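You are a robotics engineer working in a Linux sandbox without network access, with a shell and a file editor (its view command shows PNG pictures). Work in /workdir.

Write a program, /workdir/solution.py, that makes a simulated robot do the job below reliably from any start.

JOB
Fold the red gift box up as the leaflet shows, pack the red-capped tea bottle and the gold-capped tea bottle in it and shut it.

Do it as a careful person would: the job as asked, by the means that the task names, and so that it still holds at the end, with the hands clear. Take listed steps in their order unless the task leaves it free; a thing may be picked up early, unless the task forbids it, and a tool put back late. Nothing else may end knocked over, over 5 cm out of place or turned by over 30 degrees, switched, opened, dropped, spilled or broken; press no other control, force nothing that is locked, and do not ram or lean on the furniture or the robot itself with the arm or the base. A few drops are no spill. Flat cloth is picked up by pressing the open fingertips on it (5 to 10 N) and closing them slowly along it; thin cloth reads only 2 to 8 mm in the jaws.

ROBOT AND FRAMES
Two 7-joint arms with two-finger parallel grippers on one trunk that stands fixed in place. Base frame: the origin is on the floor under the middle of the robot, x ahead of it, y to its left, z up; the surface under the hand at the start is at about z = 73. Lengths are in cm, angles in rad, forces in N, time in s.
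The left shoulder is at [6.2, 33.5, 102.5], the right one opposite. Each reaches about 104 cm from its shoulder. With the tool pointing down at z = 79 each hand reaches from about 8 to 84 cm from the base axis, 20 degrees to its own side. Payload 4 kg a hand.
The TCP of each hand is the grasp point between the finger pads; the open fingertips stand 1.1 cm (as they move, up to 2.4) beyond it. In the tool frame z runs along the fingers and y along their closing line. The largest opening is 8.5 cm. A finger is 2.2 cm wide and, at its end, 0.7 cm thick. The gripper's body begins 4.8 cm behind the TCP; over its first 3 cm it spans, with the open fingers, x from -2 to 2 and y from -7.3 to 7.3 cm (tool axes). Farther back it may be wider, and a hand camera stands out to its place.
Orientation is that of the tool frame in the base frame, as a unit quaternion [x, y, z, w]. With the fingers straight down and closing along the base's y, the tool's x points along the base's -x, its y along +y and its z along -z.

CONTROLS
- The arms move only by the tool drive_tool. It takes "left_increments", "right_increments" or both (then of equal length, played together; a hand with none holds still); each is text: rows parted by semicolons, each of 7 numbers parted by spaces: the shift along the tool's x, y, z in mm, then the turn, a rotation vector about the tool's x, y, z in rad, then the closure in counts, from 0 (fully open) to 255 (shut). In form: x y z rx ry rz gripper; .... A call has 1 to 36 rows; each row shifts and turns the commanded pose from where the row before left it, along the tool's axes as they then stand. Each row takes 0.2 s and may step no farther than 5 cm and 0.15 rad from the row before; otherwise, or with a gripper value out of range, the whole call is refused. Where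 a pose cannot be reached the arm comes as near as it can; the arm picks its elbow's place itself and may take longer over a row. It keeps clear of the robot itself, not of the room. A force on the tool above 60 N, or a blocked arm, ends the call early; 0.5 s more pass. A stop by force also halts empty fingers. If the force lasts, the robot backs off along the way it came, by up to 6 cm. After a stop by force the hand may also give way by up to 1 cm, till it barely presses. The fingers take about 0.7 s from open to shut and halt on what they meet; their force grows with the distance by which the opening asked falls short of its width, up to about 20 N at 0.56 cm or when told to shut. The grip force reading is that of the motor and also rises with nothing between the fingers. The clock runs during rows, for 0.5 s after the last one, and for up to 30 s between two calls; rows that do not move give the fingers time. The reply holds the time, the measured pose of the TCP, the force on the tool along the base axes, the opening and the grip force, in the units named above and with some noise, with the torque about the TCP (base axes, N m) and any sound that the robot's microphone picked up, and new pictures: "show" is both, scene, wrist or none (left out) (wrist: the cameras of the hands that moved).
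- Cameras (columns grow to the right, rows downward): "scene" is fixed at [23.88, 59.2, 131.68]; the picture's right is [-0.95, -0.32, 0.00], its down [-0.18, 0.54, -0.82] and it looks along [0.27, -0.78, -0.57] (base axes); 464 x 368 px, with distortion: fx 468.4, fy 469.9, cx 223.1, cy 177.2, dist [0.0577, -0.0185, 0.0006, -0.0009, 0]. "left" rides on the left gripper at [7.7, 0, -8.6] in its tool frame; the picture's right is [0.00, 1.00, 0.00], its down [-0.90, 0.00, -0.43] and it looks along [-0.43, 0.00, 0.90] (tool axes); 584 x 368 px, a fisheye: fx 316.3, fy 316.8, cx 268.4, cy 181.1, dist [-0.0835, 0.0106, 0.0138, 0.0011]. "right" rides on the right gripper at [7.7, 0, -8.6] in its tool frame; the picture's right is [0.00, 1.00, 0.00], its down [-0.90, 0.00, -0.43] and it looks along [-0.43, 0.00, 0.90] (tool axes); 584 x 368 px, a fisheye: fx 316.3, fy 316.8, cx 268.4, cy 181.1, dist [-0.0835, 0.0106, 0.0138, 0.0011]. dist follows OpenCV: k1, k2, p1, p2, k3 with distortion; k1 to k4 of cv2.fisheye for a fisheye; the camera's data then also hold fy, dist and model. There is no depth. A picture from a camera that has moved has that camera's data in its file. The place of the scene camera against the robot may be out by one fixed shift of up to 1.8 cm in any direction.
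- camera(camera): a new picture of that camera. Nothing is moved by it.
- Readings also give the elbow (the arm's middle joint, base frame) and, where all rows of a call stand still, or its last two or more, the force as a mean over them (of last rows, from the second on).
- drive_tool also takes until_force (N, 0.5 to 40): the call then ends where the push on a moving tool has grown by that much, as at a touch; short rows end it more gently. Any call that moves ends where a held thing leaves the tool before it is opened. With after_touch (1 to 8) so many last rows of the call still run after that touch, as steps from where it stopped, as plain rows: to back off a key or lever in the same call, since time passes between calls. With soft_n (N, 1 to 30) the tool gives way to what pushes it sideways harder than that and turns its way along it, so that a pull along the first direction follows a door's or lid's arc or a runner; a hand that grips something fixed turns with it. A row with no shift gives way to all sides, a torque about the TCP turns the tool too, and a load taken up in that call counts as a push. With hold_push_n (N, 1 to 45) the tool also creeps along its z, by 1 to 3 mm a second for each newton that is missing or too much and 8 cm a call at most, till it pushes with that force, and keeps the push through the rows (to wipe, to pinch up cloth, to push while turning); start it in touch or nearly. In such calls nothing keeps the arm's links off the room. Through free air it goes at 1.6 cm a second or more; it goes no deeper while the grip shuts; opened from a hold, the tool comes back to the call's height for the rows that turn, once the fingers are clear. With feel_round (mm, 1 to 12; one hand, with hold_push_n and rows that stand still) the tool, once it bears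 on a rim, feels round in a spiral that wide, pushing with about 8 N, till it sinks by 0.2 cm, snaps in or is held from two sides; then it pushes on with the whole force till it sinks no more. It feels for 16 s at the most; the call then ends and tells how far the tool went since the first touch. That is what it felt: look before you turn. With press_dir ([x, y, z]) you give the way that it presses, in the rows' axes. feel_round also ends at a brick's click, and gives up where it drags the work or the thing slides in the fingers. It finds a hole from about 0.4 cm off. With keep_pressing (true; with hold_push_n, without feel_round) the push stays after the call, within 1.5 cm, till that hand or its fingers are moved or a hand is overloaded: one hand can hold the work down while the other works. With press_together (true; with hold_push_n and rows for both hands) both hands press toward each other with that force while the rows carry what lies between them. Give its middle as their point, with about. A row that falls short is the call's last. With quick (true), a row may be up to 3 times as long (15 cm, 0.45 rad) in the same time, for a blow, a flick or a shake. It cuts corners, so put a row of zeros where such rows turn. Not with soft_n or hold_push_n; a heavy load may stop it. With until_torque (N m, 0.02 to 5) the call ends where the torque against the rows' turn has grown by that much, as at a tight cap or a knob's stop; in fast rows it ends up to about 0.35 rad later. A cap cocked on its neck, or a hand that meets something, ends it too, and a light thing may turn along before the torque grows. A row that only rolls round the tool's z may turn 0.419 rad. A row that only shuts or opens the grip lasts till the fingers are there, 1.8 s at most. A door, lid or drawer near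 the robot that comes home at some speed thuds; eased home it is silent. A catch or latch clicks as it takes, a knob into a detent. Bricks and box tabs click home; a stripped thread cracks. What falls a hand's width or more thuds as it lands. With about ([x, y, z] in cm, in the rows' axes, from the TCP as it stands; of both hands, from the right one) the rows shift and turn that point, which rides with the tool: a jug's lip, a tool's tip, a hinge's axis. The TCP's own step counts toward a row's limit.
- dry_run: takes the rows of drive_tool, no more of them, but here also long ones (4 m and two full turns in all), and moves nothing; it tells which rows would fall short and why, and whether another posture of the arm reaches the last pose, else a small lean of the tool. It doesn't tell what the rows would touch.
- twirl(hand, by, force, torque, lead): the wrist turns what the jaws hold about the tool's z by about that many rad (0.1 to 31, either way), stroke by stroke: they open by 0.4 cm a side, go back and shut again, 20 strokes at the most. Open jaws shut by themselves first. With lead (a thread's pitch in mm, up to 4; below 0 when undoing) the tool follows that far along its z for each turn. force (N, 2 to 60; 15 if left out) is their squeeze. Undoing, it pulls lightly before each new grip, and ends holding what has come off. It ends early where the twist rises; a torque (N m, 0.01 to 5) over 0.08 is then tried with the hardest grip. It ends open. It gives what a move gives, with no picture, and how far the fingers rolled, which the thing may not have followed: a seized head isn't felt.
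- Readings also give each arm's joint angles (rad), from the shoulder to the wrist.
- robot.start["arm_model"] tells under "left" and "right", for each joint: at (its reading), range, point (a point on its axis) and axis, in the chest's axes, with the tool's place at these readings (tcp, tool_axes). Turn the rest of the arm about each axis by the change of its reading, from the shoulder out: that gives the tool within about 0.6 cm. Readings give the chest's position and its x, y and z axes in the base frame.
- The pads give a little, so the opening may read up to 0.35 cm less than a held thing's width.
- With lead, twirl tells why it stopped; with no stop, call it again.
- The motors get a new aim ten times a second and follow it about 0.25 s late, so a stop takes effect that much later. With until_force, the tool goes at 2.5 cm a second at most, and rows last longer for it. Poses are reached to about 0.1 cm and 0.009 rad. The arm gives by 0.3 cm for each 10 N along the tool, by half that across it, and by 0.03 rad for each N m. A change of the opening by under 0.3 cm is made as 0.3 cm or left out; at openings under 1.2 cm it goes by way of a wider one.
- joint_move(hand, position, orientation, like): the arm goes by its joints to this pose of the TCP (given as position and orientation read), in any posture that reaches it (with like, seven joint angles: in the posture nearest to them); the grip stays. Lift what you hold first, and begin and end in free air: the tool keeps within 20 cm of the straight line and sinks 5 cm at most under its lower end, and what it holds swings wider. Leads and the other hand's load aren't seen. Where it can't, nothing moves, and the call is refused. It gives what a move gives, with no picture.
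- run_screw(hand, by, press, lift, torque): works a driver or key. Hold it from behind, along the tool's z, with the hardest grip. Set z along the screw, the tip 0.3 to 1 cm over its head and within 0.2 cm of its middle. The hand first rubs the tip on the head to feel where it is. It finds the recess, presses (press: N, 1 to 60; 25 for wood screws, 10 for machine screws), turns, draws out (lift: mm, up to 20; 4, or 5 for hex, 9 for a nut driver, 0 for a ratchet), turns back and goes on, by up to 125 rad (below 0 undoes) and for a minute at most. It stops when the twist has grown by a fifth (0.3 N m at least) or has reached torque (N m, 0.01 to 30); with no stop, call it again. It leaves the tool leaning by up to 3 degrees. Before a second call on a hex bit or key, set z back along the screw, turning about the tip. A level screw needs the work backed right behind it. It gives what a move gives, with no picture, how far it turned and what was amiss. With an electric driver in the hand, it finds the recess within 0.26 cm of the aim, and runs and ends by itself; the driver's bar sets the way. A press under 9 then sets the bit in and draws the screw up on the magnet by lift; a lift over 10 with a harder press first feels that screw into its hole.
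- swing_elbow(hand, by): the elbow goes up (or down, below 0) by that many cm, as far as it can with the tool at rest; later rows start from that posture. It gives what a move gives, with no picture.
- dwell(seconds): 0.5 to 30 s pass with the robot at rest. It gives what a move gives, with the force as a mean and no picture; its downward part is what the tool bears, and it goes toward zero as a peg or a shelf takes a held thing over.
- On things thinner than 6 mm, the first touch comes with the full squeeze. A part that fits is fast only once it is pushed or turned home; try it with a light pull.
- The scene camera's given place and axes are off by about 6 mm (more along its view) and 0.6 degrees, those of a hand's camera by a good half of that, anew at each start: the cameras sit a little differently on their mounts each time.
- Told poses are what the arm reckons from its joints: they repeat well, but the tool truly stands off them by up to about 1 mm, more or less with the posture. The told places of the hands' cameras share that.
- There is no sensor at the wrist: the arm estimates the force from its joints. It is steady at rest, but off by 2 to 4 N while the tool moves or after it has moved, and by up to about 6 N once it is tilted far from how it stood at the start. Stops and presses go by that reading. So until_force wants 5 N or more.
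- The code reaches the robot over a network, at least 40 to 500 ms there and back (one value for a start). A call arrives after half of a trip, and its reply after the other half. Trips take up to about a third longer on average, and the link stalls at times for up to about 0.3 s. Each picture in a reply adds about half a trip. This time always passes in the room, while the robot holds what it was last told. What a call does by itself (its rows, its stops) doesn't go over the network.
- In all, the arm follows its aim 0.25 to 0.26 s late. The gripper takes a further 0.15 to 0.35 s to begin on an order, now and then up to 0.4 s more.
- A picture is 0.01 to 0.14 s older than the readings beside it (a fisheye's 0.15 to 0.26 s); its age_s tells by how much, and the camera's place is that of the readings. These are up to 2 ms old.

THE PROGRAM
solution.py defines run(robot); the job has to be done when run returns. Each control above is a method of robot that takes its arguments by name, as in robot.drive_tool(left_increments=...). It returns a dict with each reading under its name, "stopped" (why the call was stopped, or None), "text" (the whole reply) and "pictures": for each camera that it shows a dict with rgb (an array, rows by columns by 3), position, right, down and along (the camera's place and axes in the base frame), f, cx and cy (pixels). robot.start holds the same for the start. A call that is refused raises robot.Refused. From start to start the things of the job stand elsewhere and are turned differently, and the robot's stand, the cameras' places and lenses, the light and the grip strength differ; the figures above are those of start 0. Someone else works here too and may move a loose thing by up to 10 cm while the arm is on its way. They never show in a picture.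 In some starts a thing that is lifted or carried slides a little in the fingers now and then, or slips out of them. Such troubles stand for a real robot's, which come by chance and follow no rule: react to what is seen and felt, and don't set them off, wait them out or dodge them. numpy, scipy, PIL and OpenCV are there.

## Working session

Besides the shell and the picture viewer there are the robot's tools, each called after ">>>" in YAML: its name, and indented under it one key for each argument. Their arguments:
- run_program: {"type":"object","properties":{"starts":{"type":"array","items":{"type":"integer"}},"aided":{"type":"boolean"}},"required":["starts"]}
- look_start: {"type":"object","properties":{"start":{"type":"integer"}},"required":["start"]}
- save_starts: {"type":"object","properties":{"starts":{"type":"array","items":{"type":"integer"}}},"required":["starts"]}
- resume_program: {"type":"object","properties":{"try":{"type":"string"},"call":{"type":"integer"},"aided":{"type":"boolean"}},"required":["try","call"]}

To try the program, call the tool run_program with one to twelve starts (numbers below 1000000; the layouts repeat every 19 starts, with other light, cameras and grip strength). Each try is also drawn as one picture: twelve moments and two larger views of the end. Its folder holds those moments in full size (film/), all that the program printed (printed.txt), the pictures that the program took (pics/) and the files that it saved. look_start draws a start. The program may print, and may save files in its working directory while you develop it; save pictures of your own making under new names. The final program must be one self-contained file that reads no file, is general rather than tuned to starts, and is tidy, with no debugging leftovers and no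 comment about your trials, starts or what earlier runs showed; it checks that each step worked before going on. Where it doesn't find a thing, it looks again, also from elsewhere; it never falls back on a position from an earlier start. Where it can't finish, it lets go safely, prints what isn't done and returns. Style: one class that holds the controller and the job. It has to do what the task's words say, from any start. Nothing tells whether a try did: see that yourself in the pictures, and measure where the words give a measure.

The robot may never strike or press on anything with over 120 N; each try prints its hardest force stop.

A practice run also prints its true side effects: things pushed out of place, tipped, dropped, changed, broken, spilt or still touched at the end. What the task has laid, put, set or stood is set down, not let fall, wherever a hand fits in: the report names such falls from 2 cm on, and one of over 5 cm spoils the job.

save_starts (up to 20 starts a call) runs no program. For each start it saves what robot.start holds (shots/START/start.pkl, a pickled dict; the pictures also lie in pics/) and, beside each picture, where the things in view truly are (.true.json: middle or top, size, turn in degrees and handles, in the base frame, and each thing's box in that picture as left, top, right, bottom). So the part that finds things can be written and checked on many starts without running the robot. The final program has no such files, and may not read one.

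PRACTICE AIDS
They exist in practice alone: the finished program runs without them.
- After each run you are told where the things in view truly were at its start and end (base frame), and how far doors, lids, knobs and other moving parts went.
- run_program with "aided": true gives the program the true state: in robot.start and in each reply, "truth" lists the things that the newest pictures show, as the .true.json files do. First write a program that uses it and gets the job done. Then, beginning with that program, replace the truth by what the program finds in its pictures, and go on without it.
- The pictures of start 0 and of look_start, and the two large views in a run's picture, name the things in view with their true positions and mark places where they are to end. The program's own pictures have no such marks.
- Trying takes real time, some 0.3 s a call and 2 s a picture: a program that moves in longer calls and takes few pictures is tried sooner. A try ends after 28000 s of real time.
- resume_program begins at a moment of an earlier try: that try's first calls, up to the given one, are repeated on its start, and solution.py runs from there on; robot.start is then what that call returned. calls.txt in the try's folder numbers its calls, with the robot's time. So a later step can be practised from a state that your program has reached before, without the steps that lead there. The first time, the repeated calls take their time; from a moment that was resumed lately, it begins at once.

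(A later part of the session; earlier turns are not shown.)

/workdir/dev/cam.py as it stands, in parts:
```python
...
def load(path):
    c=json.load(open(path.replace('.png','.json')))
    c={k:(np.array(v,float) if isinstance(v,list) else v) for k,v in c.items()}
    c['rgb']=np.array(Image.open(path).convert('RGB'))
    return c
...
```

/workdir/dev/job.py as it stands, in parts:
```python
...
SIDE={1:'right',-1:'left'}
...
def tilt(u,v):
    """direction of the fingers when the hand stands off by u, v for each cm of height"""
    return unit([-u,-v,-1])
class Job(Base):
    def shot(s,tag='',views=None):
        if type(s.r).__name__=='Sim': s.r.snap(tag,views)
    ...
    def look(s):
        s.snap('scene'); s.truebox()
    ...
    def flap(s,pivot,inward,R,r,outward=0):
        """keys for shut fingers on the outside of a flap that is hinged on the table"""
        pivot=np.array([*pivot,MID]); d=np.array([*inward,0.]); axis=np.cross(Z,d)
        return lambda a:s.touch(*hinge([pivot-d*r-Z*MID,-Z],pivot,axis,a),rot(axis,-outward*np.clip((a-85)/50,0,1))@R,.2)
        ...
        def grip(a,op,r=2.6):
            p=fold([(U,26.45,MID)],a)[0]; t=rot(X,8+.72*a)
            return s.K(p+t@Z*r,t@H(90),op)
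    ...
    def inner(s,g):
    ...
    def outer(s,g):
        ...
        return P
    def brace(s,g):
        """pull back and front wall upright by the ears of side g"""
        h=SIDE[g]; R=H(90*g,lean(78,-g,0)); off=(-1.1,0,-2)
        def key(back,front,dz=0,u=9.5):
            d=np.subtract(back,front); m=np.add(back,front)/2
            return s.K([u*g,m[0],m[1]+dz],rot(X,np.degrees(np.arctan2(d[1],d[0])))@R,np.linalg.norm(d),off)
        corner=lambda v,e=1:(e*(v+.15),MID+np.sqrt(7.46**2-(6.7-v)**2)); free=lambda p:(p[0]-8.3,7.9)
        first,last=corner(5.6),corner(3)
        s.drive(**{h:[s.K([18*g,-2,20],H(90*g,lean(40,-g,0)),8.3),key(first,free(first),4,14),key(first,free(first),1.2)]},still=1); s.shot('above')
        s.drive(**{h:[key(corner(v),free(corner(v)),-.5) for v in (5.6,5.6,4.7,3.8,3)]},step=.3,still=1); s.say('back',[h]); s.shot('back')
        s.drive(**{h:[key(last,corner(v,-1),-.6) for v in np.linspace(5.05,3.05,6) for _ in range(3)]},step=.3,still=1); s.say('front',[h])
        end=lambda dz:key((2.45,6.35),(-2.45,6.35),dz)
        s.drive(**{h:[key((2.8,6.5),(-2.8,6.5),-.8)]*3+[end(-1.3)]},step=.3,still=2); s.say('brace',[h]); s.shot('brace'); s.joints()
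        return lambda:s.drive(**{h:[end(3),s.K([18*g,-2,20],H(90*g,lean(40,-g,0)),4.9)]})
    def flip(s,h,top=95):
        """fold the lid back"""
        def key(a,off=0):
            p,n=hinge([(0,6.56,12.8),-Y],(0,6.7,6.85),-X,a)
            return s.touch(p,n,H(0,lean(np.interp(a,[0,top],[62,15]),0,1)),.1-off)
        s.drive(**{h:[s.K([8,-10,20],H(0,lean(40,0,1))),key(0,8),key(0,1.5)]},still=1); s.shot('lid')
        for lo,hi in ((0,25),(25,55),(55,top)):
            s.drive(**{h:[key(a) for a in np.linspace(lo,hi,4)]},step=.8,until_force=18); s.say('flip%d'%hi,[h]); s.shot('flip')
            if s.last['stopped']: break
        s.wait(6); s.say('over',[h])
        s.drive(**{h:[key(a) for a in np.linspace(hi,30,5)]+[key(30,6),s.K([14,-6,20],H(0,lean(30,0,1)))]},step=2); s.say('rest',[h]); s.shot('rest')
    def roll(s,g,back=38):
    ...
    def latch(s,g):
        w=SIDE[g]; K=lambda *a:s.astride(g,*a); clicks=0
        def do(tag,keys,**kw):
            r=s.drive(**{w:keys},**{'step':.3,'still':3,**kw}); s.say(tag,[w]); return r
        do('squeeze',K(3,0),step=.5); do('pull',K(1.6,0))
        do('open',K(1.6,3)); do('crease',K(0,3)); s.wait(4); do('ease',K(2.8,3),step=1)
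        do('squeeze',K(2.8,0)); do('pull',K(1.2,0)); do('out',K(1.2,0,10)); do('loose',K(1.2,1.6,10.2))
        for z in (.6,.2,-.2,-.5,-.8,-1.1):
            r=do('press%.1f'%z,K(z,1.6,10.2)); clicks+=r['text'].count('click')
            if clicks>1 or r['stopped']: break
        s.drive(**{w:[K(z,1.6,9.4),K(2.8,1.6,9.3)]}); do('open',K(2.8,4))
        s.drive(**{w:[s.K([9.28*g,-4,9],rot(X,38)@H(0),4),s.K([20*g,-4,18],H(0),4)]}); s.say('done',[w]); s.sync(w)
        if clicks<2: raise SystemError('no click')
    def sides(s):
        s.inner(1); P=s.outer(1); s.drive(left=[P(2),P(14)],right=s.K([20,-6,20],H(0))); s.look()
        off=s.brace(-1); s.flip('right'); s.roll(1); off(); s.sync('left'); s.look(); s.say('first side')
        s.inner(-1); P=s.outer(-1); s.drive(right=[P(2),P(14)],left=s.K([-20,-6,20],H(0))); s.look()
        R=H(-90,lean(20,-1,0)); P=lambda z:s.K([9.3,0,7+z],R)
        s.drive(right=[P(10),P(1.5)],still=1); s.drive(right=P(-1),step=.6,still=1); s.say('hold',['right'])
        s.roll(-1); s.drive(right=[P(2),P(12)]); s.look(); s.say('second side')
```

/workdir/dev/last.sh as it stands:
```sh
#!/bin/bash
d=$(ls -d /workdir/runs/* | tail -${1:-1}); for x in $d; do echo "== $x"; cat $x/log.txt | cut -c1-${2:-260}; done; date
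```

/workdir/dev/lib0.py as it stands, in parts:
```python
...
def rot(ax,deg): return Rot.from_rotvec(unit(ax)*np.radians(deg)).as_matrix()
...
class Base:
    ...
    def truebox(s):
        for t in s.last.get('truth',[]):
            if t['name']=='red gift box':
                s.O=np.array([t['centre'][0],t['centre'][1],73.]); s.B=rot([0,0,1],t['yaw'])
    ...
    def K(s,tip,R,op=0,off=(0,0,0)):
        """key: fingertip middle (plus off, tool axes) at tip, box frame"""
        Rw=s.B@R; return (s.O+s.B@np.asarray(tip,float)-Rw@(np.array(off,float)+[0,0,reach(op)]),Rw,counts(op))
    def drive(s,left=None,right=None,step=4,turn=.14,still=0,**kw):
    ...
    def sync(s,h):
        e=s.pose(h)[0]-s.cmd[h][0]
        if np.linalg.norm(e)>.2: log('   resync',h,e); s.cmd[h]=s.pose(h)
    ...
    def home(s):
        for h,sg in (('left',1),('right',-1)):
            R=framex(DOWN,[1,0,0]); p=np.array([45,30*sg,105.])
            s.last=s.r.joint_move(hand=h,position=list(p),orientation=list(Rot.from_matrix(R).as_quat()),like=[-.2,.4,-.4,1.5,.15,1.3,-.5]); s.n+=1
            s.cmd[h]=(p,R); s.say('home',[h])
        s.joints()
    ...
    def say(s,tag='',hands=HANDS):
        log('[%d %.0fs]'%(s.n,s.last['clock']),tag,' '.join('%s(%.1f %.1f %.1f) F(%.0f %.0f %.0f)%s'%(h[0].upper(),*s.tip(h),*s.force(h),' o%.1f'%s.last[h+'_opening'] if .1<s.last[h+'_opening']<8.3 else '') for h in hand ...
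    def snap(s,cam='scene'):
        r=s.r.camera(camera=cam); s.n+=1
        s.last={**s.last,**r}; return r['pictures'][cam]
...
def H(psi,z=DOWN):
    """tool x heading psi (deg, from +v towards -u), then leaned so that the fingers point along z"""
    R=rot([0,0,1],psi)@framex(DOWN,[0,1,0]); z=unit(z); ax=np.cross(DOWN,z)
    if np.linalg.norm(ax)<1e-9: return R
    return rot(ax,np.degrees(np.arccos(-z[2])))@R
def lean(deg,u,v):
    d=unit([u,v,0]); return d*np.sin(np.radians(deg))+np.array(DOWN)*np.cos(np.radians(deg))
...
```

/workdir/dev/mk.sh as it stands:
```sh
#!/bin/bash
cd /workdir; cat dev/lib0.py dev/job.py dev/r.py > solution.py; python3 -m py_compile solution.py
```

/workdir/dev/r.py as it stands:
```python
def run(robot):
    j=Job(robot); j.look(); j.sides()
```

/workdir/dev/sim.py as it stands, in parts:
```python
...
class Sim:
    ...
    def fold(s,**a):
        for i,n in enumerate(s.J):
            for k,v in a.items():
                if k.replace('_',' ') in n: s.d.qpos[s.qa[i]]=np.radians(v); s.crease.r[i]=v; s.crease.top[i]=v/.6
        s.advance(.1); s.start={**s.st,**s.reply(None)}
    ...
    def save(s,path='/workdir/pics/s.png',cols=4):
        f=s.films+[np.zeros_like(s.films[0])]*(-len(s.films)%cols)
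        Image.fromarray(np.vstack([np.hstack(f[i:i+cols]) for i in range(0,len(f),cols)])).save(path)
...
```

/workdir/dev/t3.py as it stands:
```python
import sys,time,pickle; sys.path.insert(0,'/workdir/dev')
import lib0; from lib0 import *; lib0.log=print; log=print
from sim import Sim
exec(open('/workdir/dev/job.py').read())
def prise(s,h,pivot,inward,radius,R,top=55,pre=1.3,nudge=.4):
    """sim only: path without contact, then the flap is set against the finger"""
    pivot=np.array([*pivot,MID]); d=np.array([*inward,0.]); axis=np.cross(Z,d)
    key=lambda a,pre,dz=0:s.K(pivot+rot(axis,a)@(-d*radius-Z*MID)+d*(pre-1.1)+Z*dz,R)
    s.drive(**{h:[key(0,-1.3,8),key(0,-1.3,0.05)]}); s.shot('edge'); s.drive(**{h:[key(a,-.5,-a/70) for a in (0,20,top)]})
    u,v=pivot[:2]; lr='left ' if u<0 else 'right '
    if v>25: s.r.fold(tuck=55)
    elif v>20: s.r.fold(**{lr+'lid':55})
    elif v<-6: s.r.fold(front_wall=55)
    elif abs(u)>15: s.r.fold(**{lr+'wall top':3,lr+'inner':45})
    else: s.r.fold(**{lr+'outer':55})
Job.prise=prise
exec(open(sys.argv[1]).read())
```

```bash
cd /workdir && python3 - <<'E'
s=open('dev/job.py').read()
a=s.index("    def brace(s,g"); b=s.index("    def flip(s")
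s=s[:a]+'''    def brace(s):
        """hold back and front wall upright by the left ears"""
        R=H(-90,lean(78,1,0)); off=(-1.1,3.5,-2)
        key=lambda v,z,roll=10,u=-9.5:s.K([u,v,z],rot(X,-roll)@R,7,off)
        s.drive(left=[s.K([-18,-2,20],H(-90,lean(40,1,0)),7),key(6.3,11,10,-14),key(6.3,8.4)],still=1); s.shot('above')
        s.drive(left=[key(6.3,6.8),key(4.9,6.5),key(3.5,6),key(3.5,5.4)],step=.3,still=1); s.say('back',['left']); s.shot('back')
        s.flip('right')
        push=s.flap((-6,-6.7),(0,1),H(0,tilt(.5,-.25)),5.3)
        s.drive(right=[s.K([0,-14,14],H(0,tilt(.5,-.25))),push(50)],still=1); s.drive(right=[push(70),push(92)],step=.5,still=1); s.say('front',['right']); s.shot('front')
        s.drive(left=key(3.5,5.1,0),turn=.04,still=2); s.say('brace',['left']); s.shot('brace')
        s.drive(right=[push(60),s.K([6,-14,16],H(0,tilt(.5,-.25))),s.K([22,-6,20],H(0))]); s.look(); s.say('braced')
        return lambda:s.drive(left=[key(3.5,9.5,0),s.K([-18,-2,20],H(-90,lean(40,1,0)),7)])
'''+s[b:]
s=s.replace("off=s.brace(-1); s.flip('right'); s.roll(1)","off=s.brace(); s.roll(1)")
s=s.replace("s.drive(**{w:[K(z,1.6,9.4),K(2.8,1.6,9.3)]})","s.drive(**{w:K(2.8,1.6,9.3)},step=1)")
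open('dev/job.py','w').write(s)
E
dev/mk.sh; cat > /tmp/a.py <<'E'
r=Sim(5,box=(50,0,-90),bottles=[(60,43),(60,-43)])
j=Job(r); j.truebox(); j.home()
r.fold(tuck=101,lid_wing=93); r.fold(back_wall=66,front_wall=70); r.fold(back_ear=88,front_ear=88); r.fold(right_inner=92); r.fold(right_outer=42)
j.look(); j.say('start')
r.views=[(-90,5,(0,0,7),30),(-20,30,(-4,0,7),40)]
j.shot=lambda tag='',views=None: r.snap(tag) if tag in('back','front','brace') else None
off=j.brace(); r.save(cols=6)
E
python3 dev/t3.py /tmp/a.py
```

```text
[1 0s] home L(-30.0 -5.0 30.9) F(0 0 0) | @50.0,0.0,-90
[2 1s] home R(30.0 -5.0 30.9) F(0 0 0) | 
   joints [-0.3, 0.24, -0.48, 1.6, 0.11, 1.33, -0.19] [-0.3, 0.24, -0.48, 1.6, 0.11, 1.33, -0.19] [15, 37, 143] [15, -37, 143]
[3 1s] start L(-30.0 -5.0 30.9) F(0 0 0) R(30.0 -5.0 30.9) F(0 0 0) | @50.0,-0.0,-90 Lbear=88 Lfear=88 Lwing=93 Rbear=88 Rfear=88 Rin=92 Rout=42 Rwing=93 bwall=66 fwall=70 tuck=101
   ! touch: L_wrist>red_cap 16
   ! touch: L_wrist>red_cap 26
[5 11s] back L(-7.3 7.0 6.0) F(6 -2 30) o7.1 | @50.0,0.0,-90 Lbear=78 bwall=87
   ! touch: L_wrist>red_cap 24
   ! touch: L_wrist>red_cap 24
[7 16s] flip25 R(-0.0 8.9 12.4) F(0 0 0) | @51.2,-0.7,-83 Lbear=68 bwall=81
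   ! touch: L_wrist>red_cap 24, La_link>left back ear 1
[8 18s] flip55 R(-0.0 11.5 10.3) F(-0 -0 0) | @51.4,-0.8,-82 bwall=68 lid=-1.3
   ! touch: L_wrist>red_cap 25
[9 21s] flip95 R(0.0 12.6 6.9) F(1 -3 5) | @52.4,-2.1,-73 t4 Lbear=59 bwall=60
[10 27s] over R(0.0 12.6 6.8) F(1 -3 3) | @52.5,-2.3,-71 t4 Lbear=55 lid=-1.8
   ! touch: L_wrist>red_cap 24
[11 31s] rest R(14.0 -6.0 20.0) F(0 0 0) | @52.3,-1.5,-75 Lbear=64 lid=-0.3
   ! touch: L_wrist>red_cap 23
   ! touch: L_wrist>red_cap 23
[13 37s] front R(-6.0 -7.6 5.5) F(-0 -1 -0) | @53.4,-1.2,-75 t2 Lbear=66 bwall=70 fwall=78
   ! touch: L_wrist>red_cap 23
[14 39s] brace L(-7.3 7.0 6.1) F(4 -4 22) o7.1 | @53.7,-1.0,-76 Lbear=68 bwall=76 fwall=77 lid=0.1
   ! touch: L_wrist>red_cap 22
[16 41s] braced L(-7.3 5.2 6.1) F(3 -5 22) o7.1 R(17.9 -14.6 20.0) F(0 0 0) | fwall=73
```

View /workdir/pics/s.png

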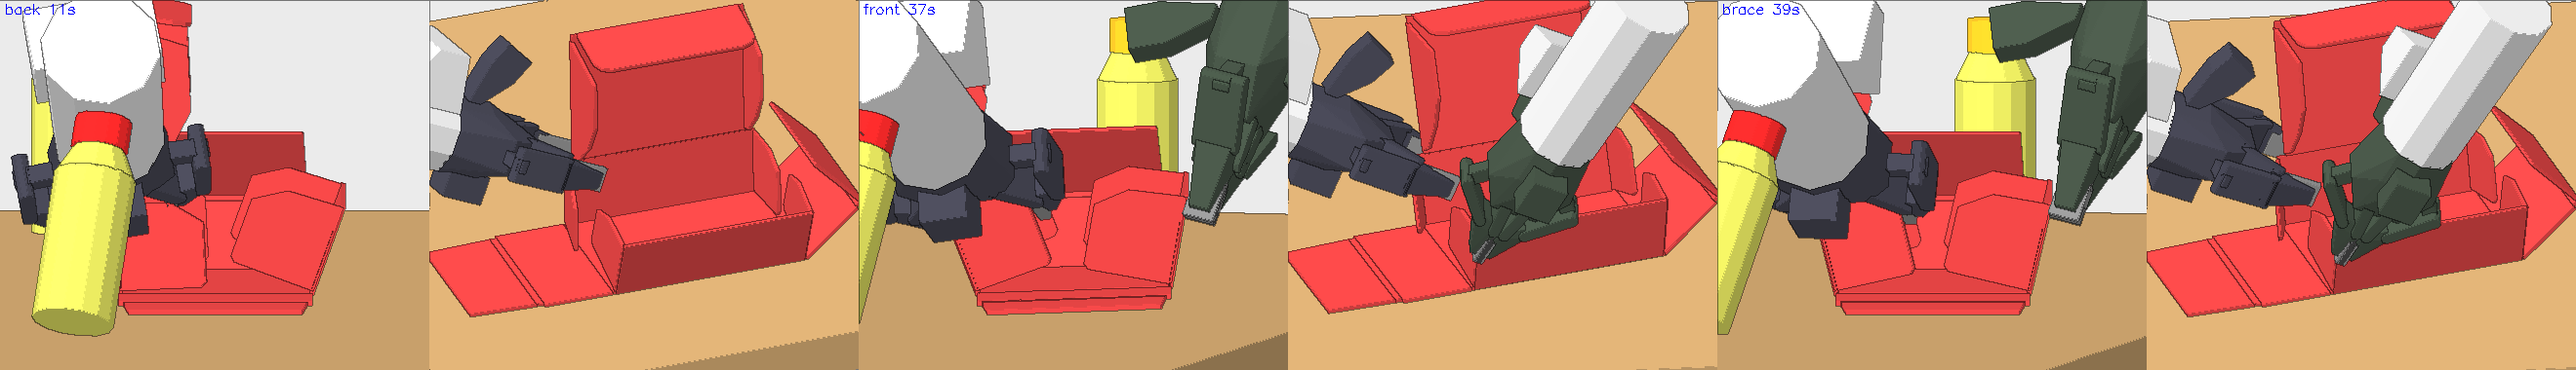

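```bash
cd /workdir && sed -i 's/R=H(-90,lean(78,1,0)); off=(-1.1,3.5,-2)/R=rot(Z,8)@H(-90,lean(78,1,0)); off=(-1.1,-3.5,-2.3)/' dev/job.py && dev/mk.sh && python3 dev/t3.py /tmp/a.py
```

```text
[1 0s] home L(-30.0 -5.0 30.9) F(0 0 0) | @50.0,0.0,-90
[2 1s] home R(30.0 -5.0 30.9) F(0 0 0) | 
   joints [-0.3, 0.24, -0.48, 1.6, 0.11, 1.33, -0.19] [-0.3, 0.24, -0.48, 1.6, 0.11, 1.33, -0.19] [15, 37, 143] [15, -37, 143]
[3 1s] start L(-30.0 -5.0 30.9) F(0 0 0) R(30.0 -5.0 30.9) F(0 0 0) | @50.0,-0.0,-90 Lbear=88 Lfear=88 Lwing=93 Rbear=88 Rfear=88 Rin=92 Rout=42 Rwing=93 bwall=66 fwall=70 tuck=101
[5 11s] back L(-6.6 0.4 7.6) F(1 -5 36) o6.9 | @50.1,-0.7,-91 Lbear=81 Lwing=99 bwall=93 lid=-5.3
[7 16s] flip25 R(-0.0 8.8 12.5) F(-0 -4 2) | @52.1,-1.7,-81 Lbear=68 Lfear=83 Lwing=98 lid=-13
   ! touch: R_palm>tuck flap 4
[8 18s] flip55 R(0.0 11.5 10.3) F(0 -2 -0) | @55.6,-2.6,-63 t2 Lbear=51 Lout=2.6 Lwing=97 bwall=91 lid=-17
   ! touch: R_palm>tuck flap 6, R_cam>tuck flap 8
[9 21s] flip95 R(0.0 12.6 6.9) F(1 -2 3) | @58.1,-2.7,-51 t1 Lbear=40 Lout=1.4 Lwing=96 bwall=89 lid=-24 tuck=112
[10 27s] over R(0.0 12.6 6.8) F(0 -2 2) | @58.2,-2.6,-50 t1 Lfear=85 Lwing=94 bwall=86 lid=-20 tuck=115
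   ! touch: R_palm>tuck flap 2, R_cam>tuck flap 3
[11 31s] rest R(14.0 -6.0 20.0) F(0 0 0) | @58.4,-2.7,-50 t7 Lbear=41 Lout=7.1 lid=-7.7 tuck=101
[13 37s] front R(-6.0 -7.6 5.5) F(0 0 0) | @58.3,-2.7,-50 t10 Lbear=43 Lfear=87 Lout=10 Lwing=93 bwall=83
[14 39s] brace L(-6.7 0.3 6.4) F(-3 -2 25) o7.2 | @58.3,-2.6,-50 t12 Lout=12 bwall=82
[16 41s] braced L(-12.2 -0.1 6.3) F(-3 1 22) o7.2 R(6.0 -23.3 20.0) F(0 0 0) | @58.2,-2.6,-51 t14 Lbear=44 Lout=14 bwall=79
```

```bash
cd /workdir && python3 - <<'E'
s=open('dev/job.py').read()
a=s.index("    def brace(s):"); b=s.index("    def flip(s")
s=s[:a]+'''    def brace(s):
        """hold back and front wall upright by the left ears"""
        R=rot(Z,5)@H(-90,lean(78,1,0)); op=6.3; off=(-1.1,-op/2,-2); Rr=H(0,tilt(.5,-.25))
        key=lambda v,z,roll=10,u=-9.5:s.K([u,v,z],rot(X,-roll)@R,op,off)
        s.drive(left=[s.K([-18,-2,20],H(-90,lean(40,1,0)),op),key(5,11,10,-16),key(6,8,10,-13),key(6,7.9)],right=s.K([6,-14,16],Rr),still=1); s.shot('above')
        s.drive(left=[key(6,6.9),key(4.6,6.6),key(3.25,6.1),key(3.25,5.6)],step=.3,still=1); s.say('back',['left']); s.shot('back')
        push=s.flap((-6,-6.7),(0,1),Rr,5.3)
        s.drive(right=[s.K([0,-14,14],Rr),push(50)],still=1); s.drive(right=[push(70),push(91)],step=.5,still=1); s.say('front',['right']); s.shot('front')
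        s.drive(left=key(3.25,5.1,0),turn=.04,still=2); s.say('brace',['left']); s.shot('brace')
        s.drive(right=[push(60),s.K([6,-14,16],Rr)]); s.look(); s.say('braced')
        p,Q,g=s.cmd['left']+(s.grip['left'],)
        return lambda:s.drive(left=[(p+[0,0,4.5],Q,g),s.K([-18,-2,20],H(-90,lean(40,1,0)),op)])
'''+s[b:]
s=s.replace("off=s.brace(); s.roll(1)","off=s.brace(); s.flip('right'); s.look(); s.roll(1)")
open('dev/job.py','w').write(s)
E
dev/mk.sh; echo "j.flip('right')" >> /tmp/a.py; python3 dev/t3.py /tmp/a.py
```

```text
[1 0s] home L(-30.0 -5.0 30.9) F(0 0 0) | @50.0,0.0,-90
[2 1s] home R(30.0 -5.0 30.9) F(0 0 0) | 
   joints [-0.3, 0.24, -0.48, 1.6, 0.11, 1.33, -0.19] [-0.3, 0.24, -0.48, 1.6, 0.11, 1.33, -0.19] [15, 37, 143] [15, -37, 143]
[3 1s] start L(-30.0 -5.0 30.9) F(0 0 0) R(30.0 -5.0 30.9) F(0 0 0) | @50.0,-0.0,-90 Lbear=88 Lfear=88 Lwing=93 Rbear=88 Rfear=88 Rin=92 Rout=42 Rwing=93 bwall=66 fwall=70 tuck=101
[5 10s] back L(-7.1 0.3 7.5) F(-1 -6 27) o6.2 | @50.1,-0.0,-90 Lbear=82 Lwing=96 bwall=92 lid=-3.8
[7 15s] front R(-6.0 -7.7 5.4) F(0 -1 -0) | @50.3,-0.1,-90 Lwing=98 fwall=89 lid=-2.9
[8 17s] brace L(-7.0 0.3 6.9) F(2 1 41) o6.1 | @50.4,-0.1,-90 Lbear=81 Lfear=87 Lwing=99 fwall=92 lid=-1.4
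[10 19s] braced L(-7.0 -0.1 6.9) F(3 0 41) o6.2 R(6.0 -14.3 16.0) F(0 0 0) | @50.3,-0.0,-90 Lbear=80
[12 24s] flip25 R(-0.0 8.7 12.4) F(-1 -5 0) | @50.5,0.0,-90 Lbear=77 Lfear=85 Lout=0.5 bwall=90 fwall=93 lid=-24
[13 26s] flip55 R(-0.0 11.5 10.4) F(-1 -3 3) | @50.5,0.1,-90 Lbear=75 Lwing=97 lid=-53
[14 28s] flip95 R(-0.0 12.6 6.9) F(-1 -1 6) | Lbear=74 Lwing=96 lid=-94
[15 34s] over R(-0.0 12.6 6.9) F(-1 -0 4) | Lbear=72 Lfear=83 Lwing=94
[16 39s] rest R(14.0 -6.0 20.0) F(0 0 0) | bwall=92 lid=-54
```

>>> resume_program:
  try: "038_start5"
  call: 170
  aided: true

```text
start 5: the program crashed; ended at 652 s after 72 calls; force stops 0; side effects: gift box left front ear is still touched; gift box left back ear is still touched; picture: runs/039_start5/film.png
truly, at the start (base frame, cm): red gift box middle [44.6, -0.3, 73.1], turned -62.0 degrees; red-capped tea bottle middle [37.5, 29.9, 80.3], turned -120.0 degrees; red gift box inside top [45.0, -0.1, 73.3], turned -62.0 degrees; gold-capped tea bottle middle [44.8, -33.6, 80.3], turned 114.0 degrees; gold bottle cap middle [44.8, -33.6, 87.2], turned 114.0 degrees; red bottle cap middle [37.5, 29.9, 87.2], turned -120.0 degrees; red gift box right inner wall middle [54.2, -18.2, 73.1], turned to 0.0 degrees (shut 90.0, open 0.0); red gift box right wall top middle [52.5, -15.0, 73.1], turned to 0.0 degrees (shut 90.0, open 0.0); red gift box left back ear middle [47.5, 15.2, 73.1], turned to 0.0 degrees (shut 90.0, open 0.0); red gift box left lid wing middle [57.0, 18.9, 73.1], turned to 0.0 degrees (shut 90.0, open 0.0); red gift box right outer wall middle [50.8, -11.8, 73.1], turned to 0.0 degrees (shut 90.0, open 0.0); red gift box right front ear middle [41.7, -15.9, 73.1], turned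 to -0.0 degrees (shut 90.0, open 0.0); red gift box back wall middle [53.5, 4.4, 73.1], turned to -0.0 degrees (shut 90.0, open 0.0); red gift box lid middle [62.2, 9.1, 73.1], turned to -0.0 degrees (shut 90.0, open 0.0); red gift box left outer wall middle [38.4, 11.1, 73.1], turned to 0.0 degrees (shut 90.0, open 0.0); red gift box left wall top middle [36.7, 14.4, 73.1], turned to 0.0 degrees (shut 90.0, open 0.0)
truly, at the end (base frame, cm): red gift box middle [54.2, 7.6, 73.4], turned -104.0 degrees; red-capped tea bottle middle [52.1, 49.5, 75.8], turned -9.0 degrees; red gift box inside top [54.6, 7.5, 73.6], turned -104.0 degrees; gold-capped tea bottle middle [59.9, -43.1, 80.3], turned 114.0 degrees; red gift box left front ear middle [52.1, 20.5, 76.3], turned to 28.5 degrees (shut 90.0, open 0.0); red gift box left back ear middle [60.5, 16.4, 76.6], turned to 76.5 degrees (shut 90.0, open 0.0); red gift box left outer wall middle [57.3, 20.2, 73.1], turned to 1.6 degrees (shut 90.0, open 0.0); red gift box left wall top middle [58.2, 23.7, 73.1], turned to 0.1 degrees (shut 90.0, open 0.0); red gift box left inner wall middle [59.1, 27.3, 73.2], turned to -0.1 degrees (shut 90.0, open 0.0); red gift box front wall middle [47.8, 9.2, 76.7], turned to 91.5 degrees (shut 90.0, open 0.0); red gift box back wall middle [61.0, 6.0, 76.8], turned to 85.1 degrees (shut 90.0, open 0.0); red gift box left lid wing middle [67.4, 13.3, 85.6], turned to 93.0 degrees (shut 90.0, open 0.0); red gift box right wall top middle [50.9, -5.7, 79.4], turned to 33.9 degrees (shut 90.0, open 0.0); red gift box right inner wall middle [51.7, -2.6, 80.3], turned to 82.3 degrees (shut 90.0, open 0.0); red gift box lid middle [66.6, 4.8, 83.7], turned to -51.9 degrees (shut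 90.0, open 0.0); red gift box right outer wall middle [51.4, -3.7, 76.4], turned to 51.8 degrees (shut 90.0, open 0.0)
truly, parts that move: red gift box right inner wall turns from 90 (shut) to 0 (open) degrees: 0 at the start, 0 to 154.7 on the way, 82.3 at the end; red gift box right wall top turns from 90 (shut) to 0 (open) degrees: 0 at the start, 0 to 72.6 on the way, 33.9 at the end; red gift box left back ear turns from 90 (shut) to 0 (open) degrees: 0 at the start, 0 to 86.6 on the way, 76.5 at the end; red gift box left lid wing turns from 90 (shut) to 0 (open) degrees: 0 at the start, 0 to 93.3 on the way, 93 at the end; red gift box right outer wall turns from 90 (shut) to 0 (open) degrees: 0 at the start, 0 to 90.5 on the way, 51.8 at the end; red gift box right front ear turns from 90 (shut) to 0 (open) degrees: -0 at the start, -0 to 90.1 on the way, 89.6 at the end; red gift box back wall turns from 90 (shut) to 0 (open) degrees: -0 at the start, -0 to 87.8 on the way, 85.1 at the end; red gift box lid turns from 90 (shut) to 0 (open) degrees: -0 at the start, -85.9 to -0 on the way, -51.9 at the end
Traceback (most recent call last):
  File "solution.py", line 333, in run
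    j=Job(robot); j.look(); j.sides()
                            ~~~~~~~^^
  File "solution.py", line 327, in sides
    off=s.brace(); s.flip('right'); s.look(); s.roll(1); off(); s.sync('left'); s.look(); s.say('first side')
                                              ~~~~~~^^^
  File "solution.py", line 310, in roll
    s.latch(g)
    ~~~~~~~^^^
  File "solution.py", line 324, in latch
    if clicks<2: raise SystemError('no click')
                 ^^^^^^^^^^^^^^^^^^^^^^^^^^^^^
SystemError: no click
```

```bash
cd /workdir && python3 - <<'E'
s=open('dev/job.py').read()
a=s.index("    def sides(s):")
s=s[:a]+'''    def prepare(s,g):
        s.inner(g); P=s.outer(g); s.drive(**{SIDE[-g]:[P(2),P(14)],SIDE[g]:s.K([20*g,-6,20],H(0))}); s.look()
    def first(s):
        off=s.brace(); s.flip('right'); s.look(); s.roll(1); off(); s.sync('left'); s.look(); s.say('first side')
    def second(s):
        R=H(-90,lean(20,-1,0)); P=lambda z:s.K([9.3,0,7+z],R)
        s.drive(right=[P(10),P(1.5)],still=1); s.drive(right=P(-1),step=.6,still=1); s.say('hold',['right'])
        s.roll(-1); s.drive(right=[P(2),P(12)]); s.look(); s.say('second side')
'''
open('dev/job.py','w').write(s)
E
cat > dev/r.py <<'E'
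def run(robot):
    j=Job(robot); j.look(); j.say('start'); j.first(); j.prepare(-1); j.second()
E
dev/mk.sh; sed -n 168,174p runs/038_start5/calls.txt | cut -c1-100
```

```text
168 461.4 s drive_tool
169 467.0 s dwell
170 470.0 s drive_tool
171 471.8 s drive_tool
172 474.4 s drive_tool
173 474.5 s camera
174 477.5 s drive_tool
```

>>> resume_program:
  try: "038_start5"
  call: 172
  aided: true

```text
start 5: the program crashed; ended at 496 s after 9 calls; force stops 0; side effects: gift box left front ear is still touched; gift box left back ear is still touched; picture: runs/040_start5/film.png
truly, at the start (base frame, cm): red gift box middle [44.6, -0.3, 73.1], turned -62.0 degrees; red-capped tea bottle middle [37.5, 29.9, 80.3], turned -120.0 degrees; red gift box inside top [45.0, -0.1, 73.3], turned -62.0 degrees; gold-capped tea bottle middle [44.8, -33.6, 80.3], turned 114.0 degrees; gold bottle cap middle [44.8, -33.6, 87.2], turned 114.0 degrees; red bottle cap middle [37.5, 29.9, 87.2], turned -120.0 degrees; red gift box right inner wall middle [54.2, -18.2, 73.1], turned to 0.0 degrees (shut 90.0, open 0.0); red gift box right wall top middle [52.5, -15.0, 73.1], turned to 0.0 degrees (shut 90.0, open 0.0); red gift box left back ear middle [47.5, 15.2, 73.1], turned to 0.0 degrees (shut 90.0, open 0.0); red gift box left lid wing middle [57.0, 18.9, 73.1], turned to 0.0 degrees (shut 90.0, open 0.0); red gift box right outer wall middle [50.8, -11.8, 73.1], turned to 0.0 degrees (shut 90.0, open 0.0); red gift box right front ear middle [41.7, -15.9, 73.1], turned to -0.0 degrees (shut 90.0, open 0.0); red gift box back wall middle [53.5, 4.4, 73.1], turned to -0.0 degrees (shut 90.0, open 0.0); red gift box lid middle [62.2, 9.1, 73.1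], turned to -0.0 degrees (shut 90.0, open 0.0); red gift box left outer wall middle [38.4, 11.1, 73.1], turned to 0.0 degrees (shut 90.0, open 0.0); red gift box left wall top middle [36.7, 14.4, 73.1], turned to 0.0 degrees (shut 90.0, open 0.0)
truly, at the end (base frame, cm): red gift box middle [50.3, -0.5, 73.2], turned -91.0 degrees; red-capped tea bottle middle [60.1, 43.1, 80.3], turned -120.0 degrees; red gift box inside top [50.7, -0.5, 73.3], turned -91.0 degrees; gold-capped tea bottle middle [59.9, -43.1, 80.3], turned 114.0 degrees; red gift box left front ear middle [46.9, 8.9, 76.3], turned to 87.9 degrees (shut 90.0, open 0.0); red gift box left back ear middle [54.0, 9.0, 76.3], turned to 85.3 degrees (shut 90.0, open 0.0); red gift box left lid wing middle [54.3, 7.8, 86.5], turned to 93.1 degrees (shut 90.0, open 0.0); red gift box left outer wall middle [50.5, 12.5, 73.2], turned to 0.0 degrees (shut 90.0, open 0.0); red gift box left wall top middle [50.5, 16.2, 73.2], turned to 0.0 degrees (shut 90.0, open 0.0); red gift box back wall middle [56.9, -0.6, 76.5], turned to 92.0 degrees (shut 90.0, open 0.0); red gift box front wall middle [43.7, -0.4, 76.5], turned to 92.0 degrees (shut 90.0, open 0.0); red gift box lid middle [56.7, -0.6, 86.4], turned to -1.3 degrees (shut 90.0, open 0.0); red gift box left inner wall middle [50.6, 19.8, 73.2], turned to -0.0 degrees (shut 90.0, open 0.0); red gift box tuck flap middle [53.6, -0.6, 92.3], turned to 101.2 degrees (shut 90.0, open 0.0); red gift box right lid wing middle [54.0, -8.9, 86.5], turned to 94.0 degrees (shut 90.0, open 0.0); red gift box right inner wall middle [50.1, -13.3, 80.4], turned to 92.1 degrees (shut 90.0, open 0.0)
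truly, parts that move: red gift box right inner wall turns from 90 (shut) to 0 (open) degrees: 0 at the start, 0 to 92.3 on the way, 92.1 at the end; red gift box right wall top turns from 90 (shut) to 0 (open) degrees: 0 at the start, 0 to 2.3 on the way, 2.3 at the end; red gift box left back ear turns from 90 (shut) to 0 (open) degrees: 0 at the start, 0 to 86.6 on the way, 85.3 at the end; red gift box left lid wing turns from 90 (shut) to 0 (open) degrees: 0 at the start, 0 to 93.2 on the way, 93.1 at the end; red gift box right outer wall turns from 90 (shut) to 0 (open) degrees: 0 at the start, 0 to 41.9 on the way, 41.9 at the end; red gift box right front ear turns from 90 (shut) to 0 (open) degrees: -0 at the start, -0 to 89.1 on the way, 89 at the end; red gift box back wall turns from 90 (shut) to 0 (open) degrees: -0 at the start, -0 to 92 on the way, 92 at the end; red gift box lid turns from 90 (shut) to 0 (open) degrees: -0 at the start, -1.3 to -0 on the way, -1.3 at the end
Traceback (most recent call last):
  File "solution.py", line 334, in run
    j=Job(robot); j.look(); j.say('start'); j.first(); j.prepare(-1); j.second()
                                            ~~~~~~~^^
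  File "solution.py", line 328, in first
    off=s.brace(); s.flip('right'); s.look(); s.roll(1); off(); s.sync('left'); s.look(); s.say('first side')
                   ~~~~~~^^^^^^^^^
  File "solution.py", line 289, in flip
    s.drive(**{h:[s.K([8,-10,20],H(0,lean(40,0,1))),key(0,8),key(0,1.5)]},still=1); s.shot('lid')
    ~~~~~~~^^^^^^^^^^^^^^^^^^^^^^^^^^^^^^^^^^^^^^^^^^^^^^^^^^^^^^^^^^^^^^^^^^^^^^^
  File "solution.py", line 67, in drive
    if 'out of reach' in s.last['text']: s.say('ABORT'); s.joints(); raise SystemError('reach')
                                                                     ^^^^^^^^^^^^^^^^^^^^^^^^^^
SystemError: reach
```

```bash
/workdir/dev/last.sh 1 170 | grep -v joints
```

```text
== /workdir/runs/040_start5
[1 474s] start L(-3.5 -0.2 14.7) F(2 -2 0) o5.0 R(20.1 -6.2 20.0) F(1 0 1) | @50.3,-0.2,-90 Lbear=87 Lfear=88 Lwing=93 Rbear=90 Rfear=89 Rin=92 Rwing=94 bwall=66 fwall=70
[3 482s] back L(-7.1 0.4 7.5) F(1 -2 15) o6.3 | @50.3,-0.5,-91 Lbear=85 bwall=92 lid=-1.3
[5 488s] front R(-6.1 -7.6 5.6) F(2 -3 -1) | fwall=92
[6 490s] brace L(-7.1 0.3 7.0) F(1 -4 25) o6.3 | 
[8 493s] braced L(-7.4 0.1 7.0) F(1 -3 25) o6.3 R(6.0 -13.9 16.1) F(2 -0 0) | 
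   ! right hand out of reach, approached as far as the arm can: row 5 (row 5: the arm would meet the robot's body; short by 0.6 cm and 0.087 rad)
[9 496s] ABORT L(-7.4 0.1 7.0) F(1 -3 25) o6.3 R(7.7 -10.5 19.6) F(2 -0 2) | 
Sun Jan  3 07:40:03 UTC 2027
```

```bash
cd /workdir; grep joints runs/040_start5/log.txt; cat dev/kin.py; python3 -c "
import pickle;s=pickle.load(open('shots/5/start.pkl','rb'));print(s['arm_model']['right'])" | cut -c1-1500
```

```text
   joints [-0.833, 1.698, -1.129, 1.824, -0.129, 0.438, 2.082] [2.149, 0.677, 1.663, 2.32, 2.227, -0.414, -3.065] [33.4, 64.61, 97.69] [-7.59, -9.8, 134.88]
import numpy as np
from scipy.spatial.transform import Rotation as Rot
def rv2m(a,t):
    x,y,z=a; c,s=np.cos(t),np.sin(t); C=1-c
    return np.array([[c+x*x*C,x*y*C-z*s,x*z*C+y*s],[y*x*C+z*s,c+y*y*C,y*z*C-x*s],[z*x*C-y*s,z*y*C+x*s,c+z*z*C]])
class Arm:
    def __init__(s,start,h):
        m=start['arm_model'][h]; C=np.array(start['chest axes'],float).T; c=np.array(start['chest position'],float)
        s.at=np.array(m['at']); s.rng=np.array(m['range']); s.pt=np.array(m['point'])@C.T+c
        s.ax=np.array(m['axis'])@C.T; s.ax/=np.linalg.norm(s.ax,axis=1,keepdims=True)
        s.tcp=C@np.array(m['tcp'])+c; s.R=Rot.from_matrix(C@np.array(m['tool_axes']).T).as_matrix()
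    def fk(s,q):
        R=np.eye(3); t=np.zeros(3); P=[];A=[]
        for i in range(7):
            P.append(R@s.pt[i]+t); A.append(R@s.ax[i])
            M=rv2m(s.ax[i],q[i]-s.at[i]); t=t+R@(s.pt[i]-M@s.pt[i]); R=R@M
        return R@s.tcp+t,R@s.R,np.array(P),np.array(A)
    def ik(s,p,R,q0,pref=None,it=60,k=.1):
        q=np.array(q0,float)
        for _ in range(it):
            a,Ra,P,A=s.fk(q); e=np.r_[(p-a)/20,Rot.from_matrix(R@Ra.T).as_rotvec()]
            J=np.vstack([np.cross(A,a-P).T/20,A.T]); Ji=J.T@np.linalg.inv(J@J.T+1e-3*np.eye(6))
            d=Ji@e
            if pref is not None: d+=(np.eye(7)-np.linalg.pinv(J)@J)@(pref-q)*k
            d*=min(1,.3/max(1e-9,np.abs(d).max())); q=np.clip(q+d,s.rng[:,0],s.rng[:,1])
            if np.abs(d).max()<1e-4: break
        a,Ra,P,A=s.fk(q)
        return q,np.linalg.norm(p-a)+20*Rot.from_matrix(R@Ra.T).magnitude()
{'at': [-0.37594, 0.70546, -0.94544, 1.36764, 0.5681, 1.35123, 2.56686], 'range': [[-3.05433, 3.05433], [-2.19911, 2.19911], [-3.05433, 3.05433], [0.03491, 2.53073], [-3.05433, 3.05433], [-2.04204, 2.04204], [-3.05433, 3.05433]], 'point': [[6.0, -33.0, -12.84], [5.8, -33.5, 0.0], [18.26, -39.1, 16.02], [30.72, -43.62, 32.37], [47.56, -32.07, 28.16], [56.23, -26.44, 25.85], [56.21, -26.42, 9.1]], 'axis': [[0.0, 0.0, 1.0], [0.3672, 0.9301, 0.0], [-0.6031, 0.2381, -0.7613], [-0.3592, 0.7711, 0.5257], [-0.8193, -0.5303, 0.2181], [-0.5433, 0.8396, 0.0008], [0.0006, -0.0005, 1.0]], 'slides': [False, False, False, False, False, False, False], 'tcp': [56.2, -26.41, -5.1], 'tool_axes': [[-1.0, 0.0005, 0.0006], [0.0005, 1.0, 0.0005], [-0.0006, 0.0005, -1.0]]}
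```

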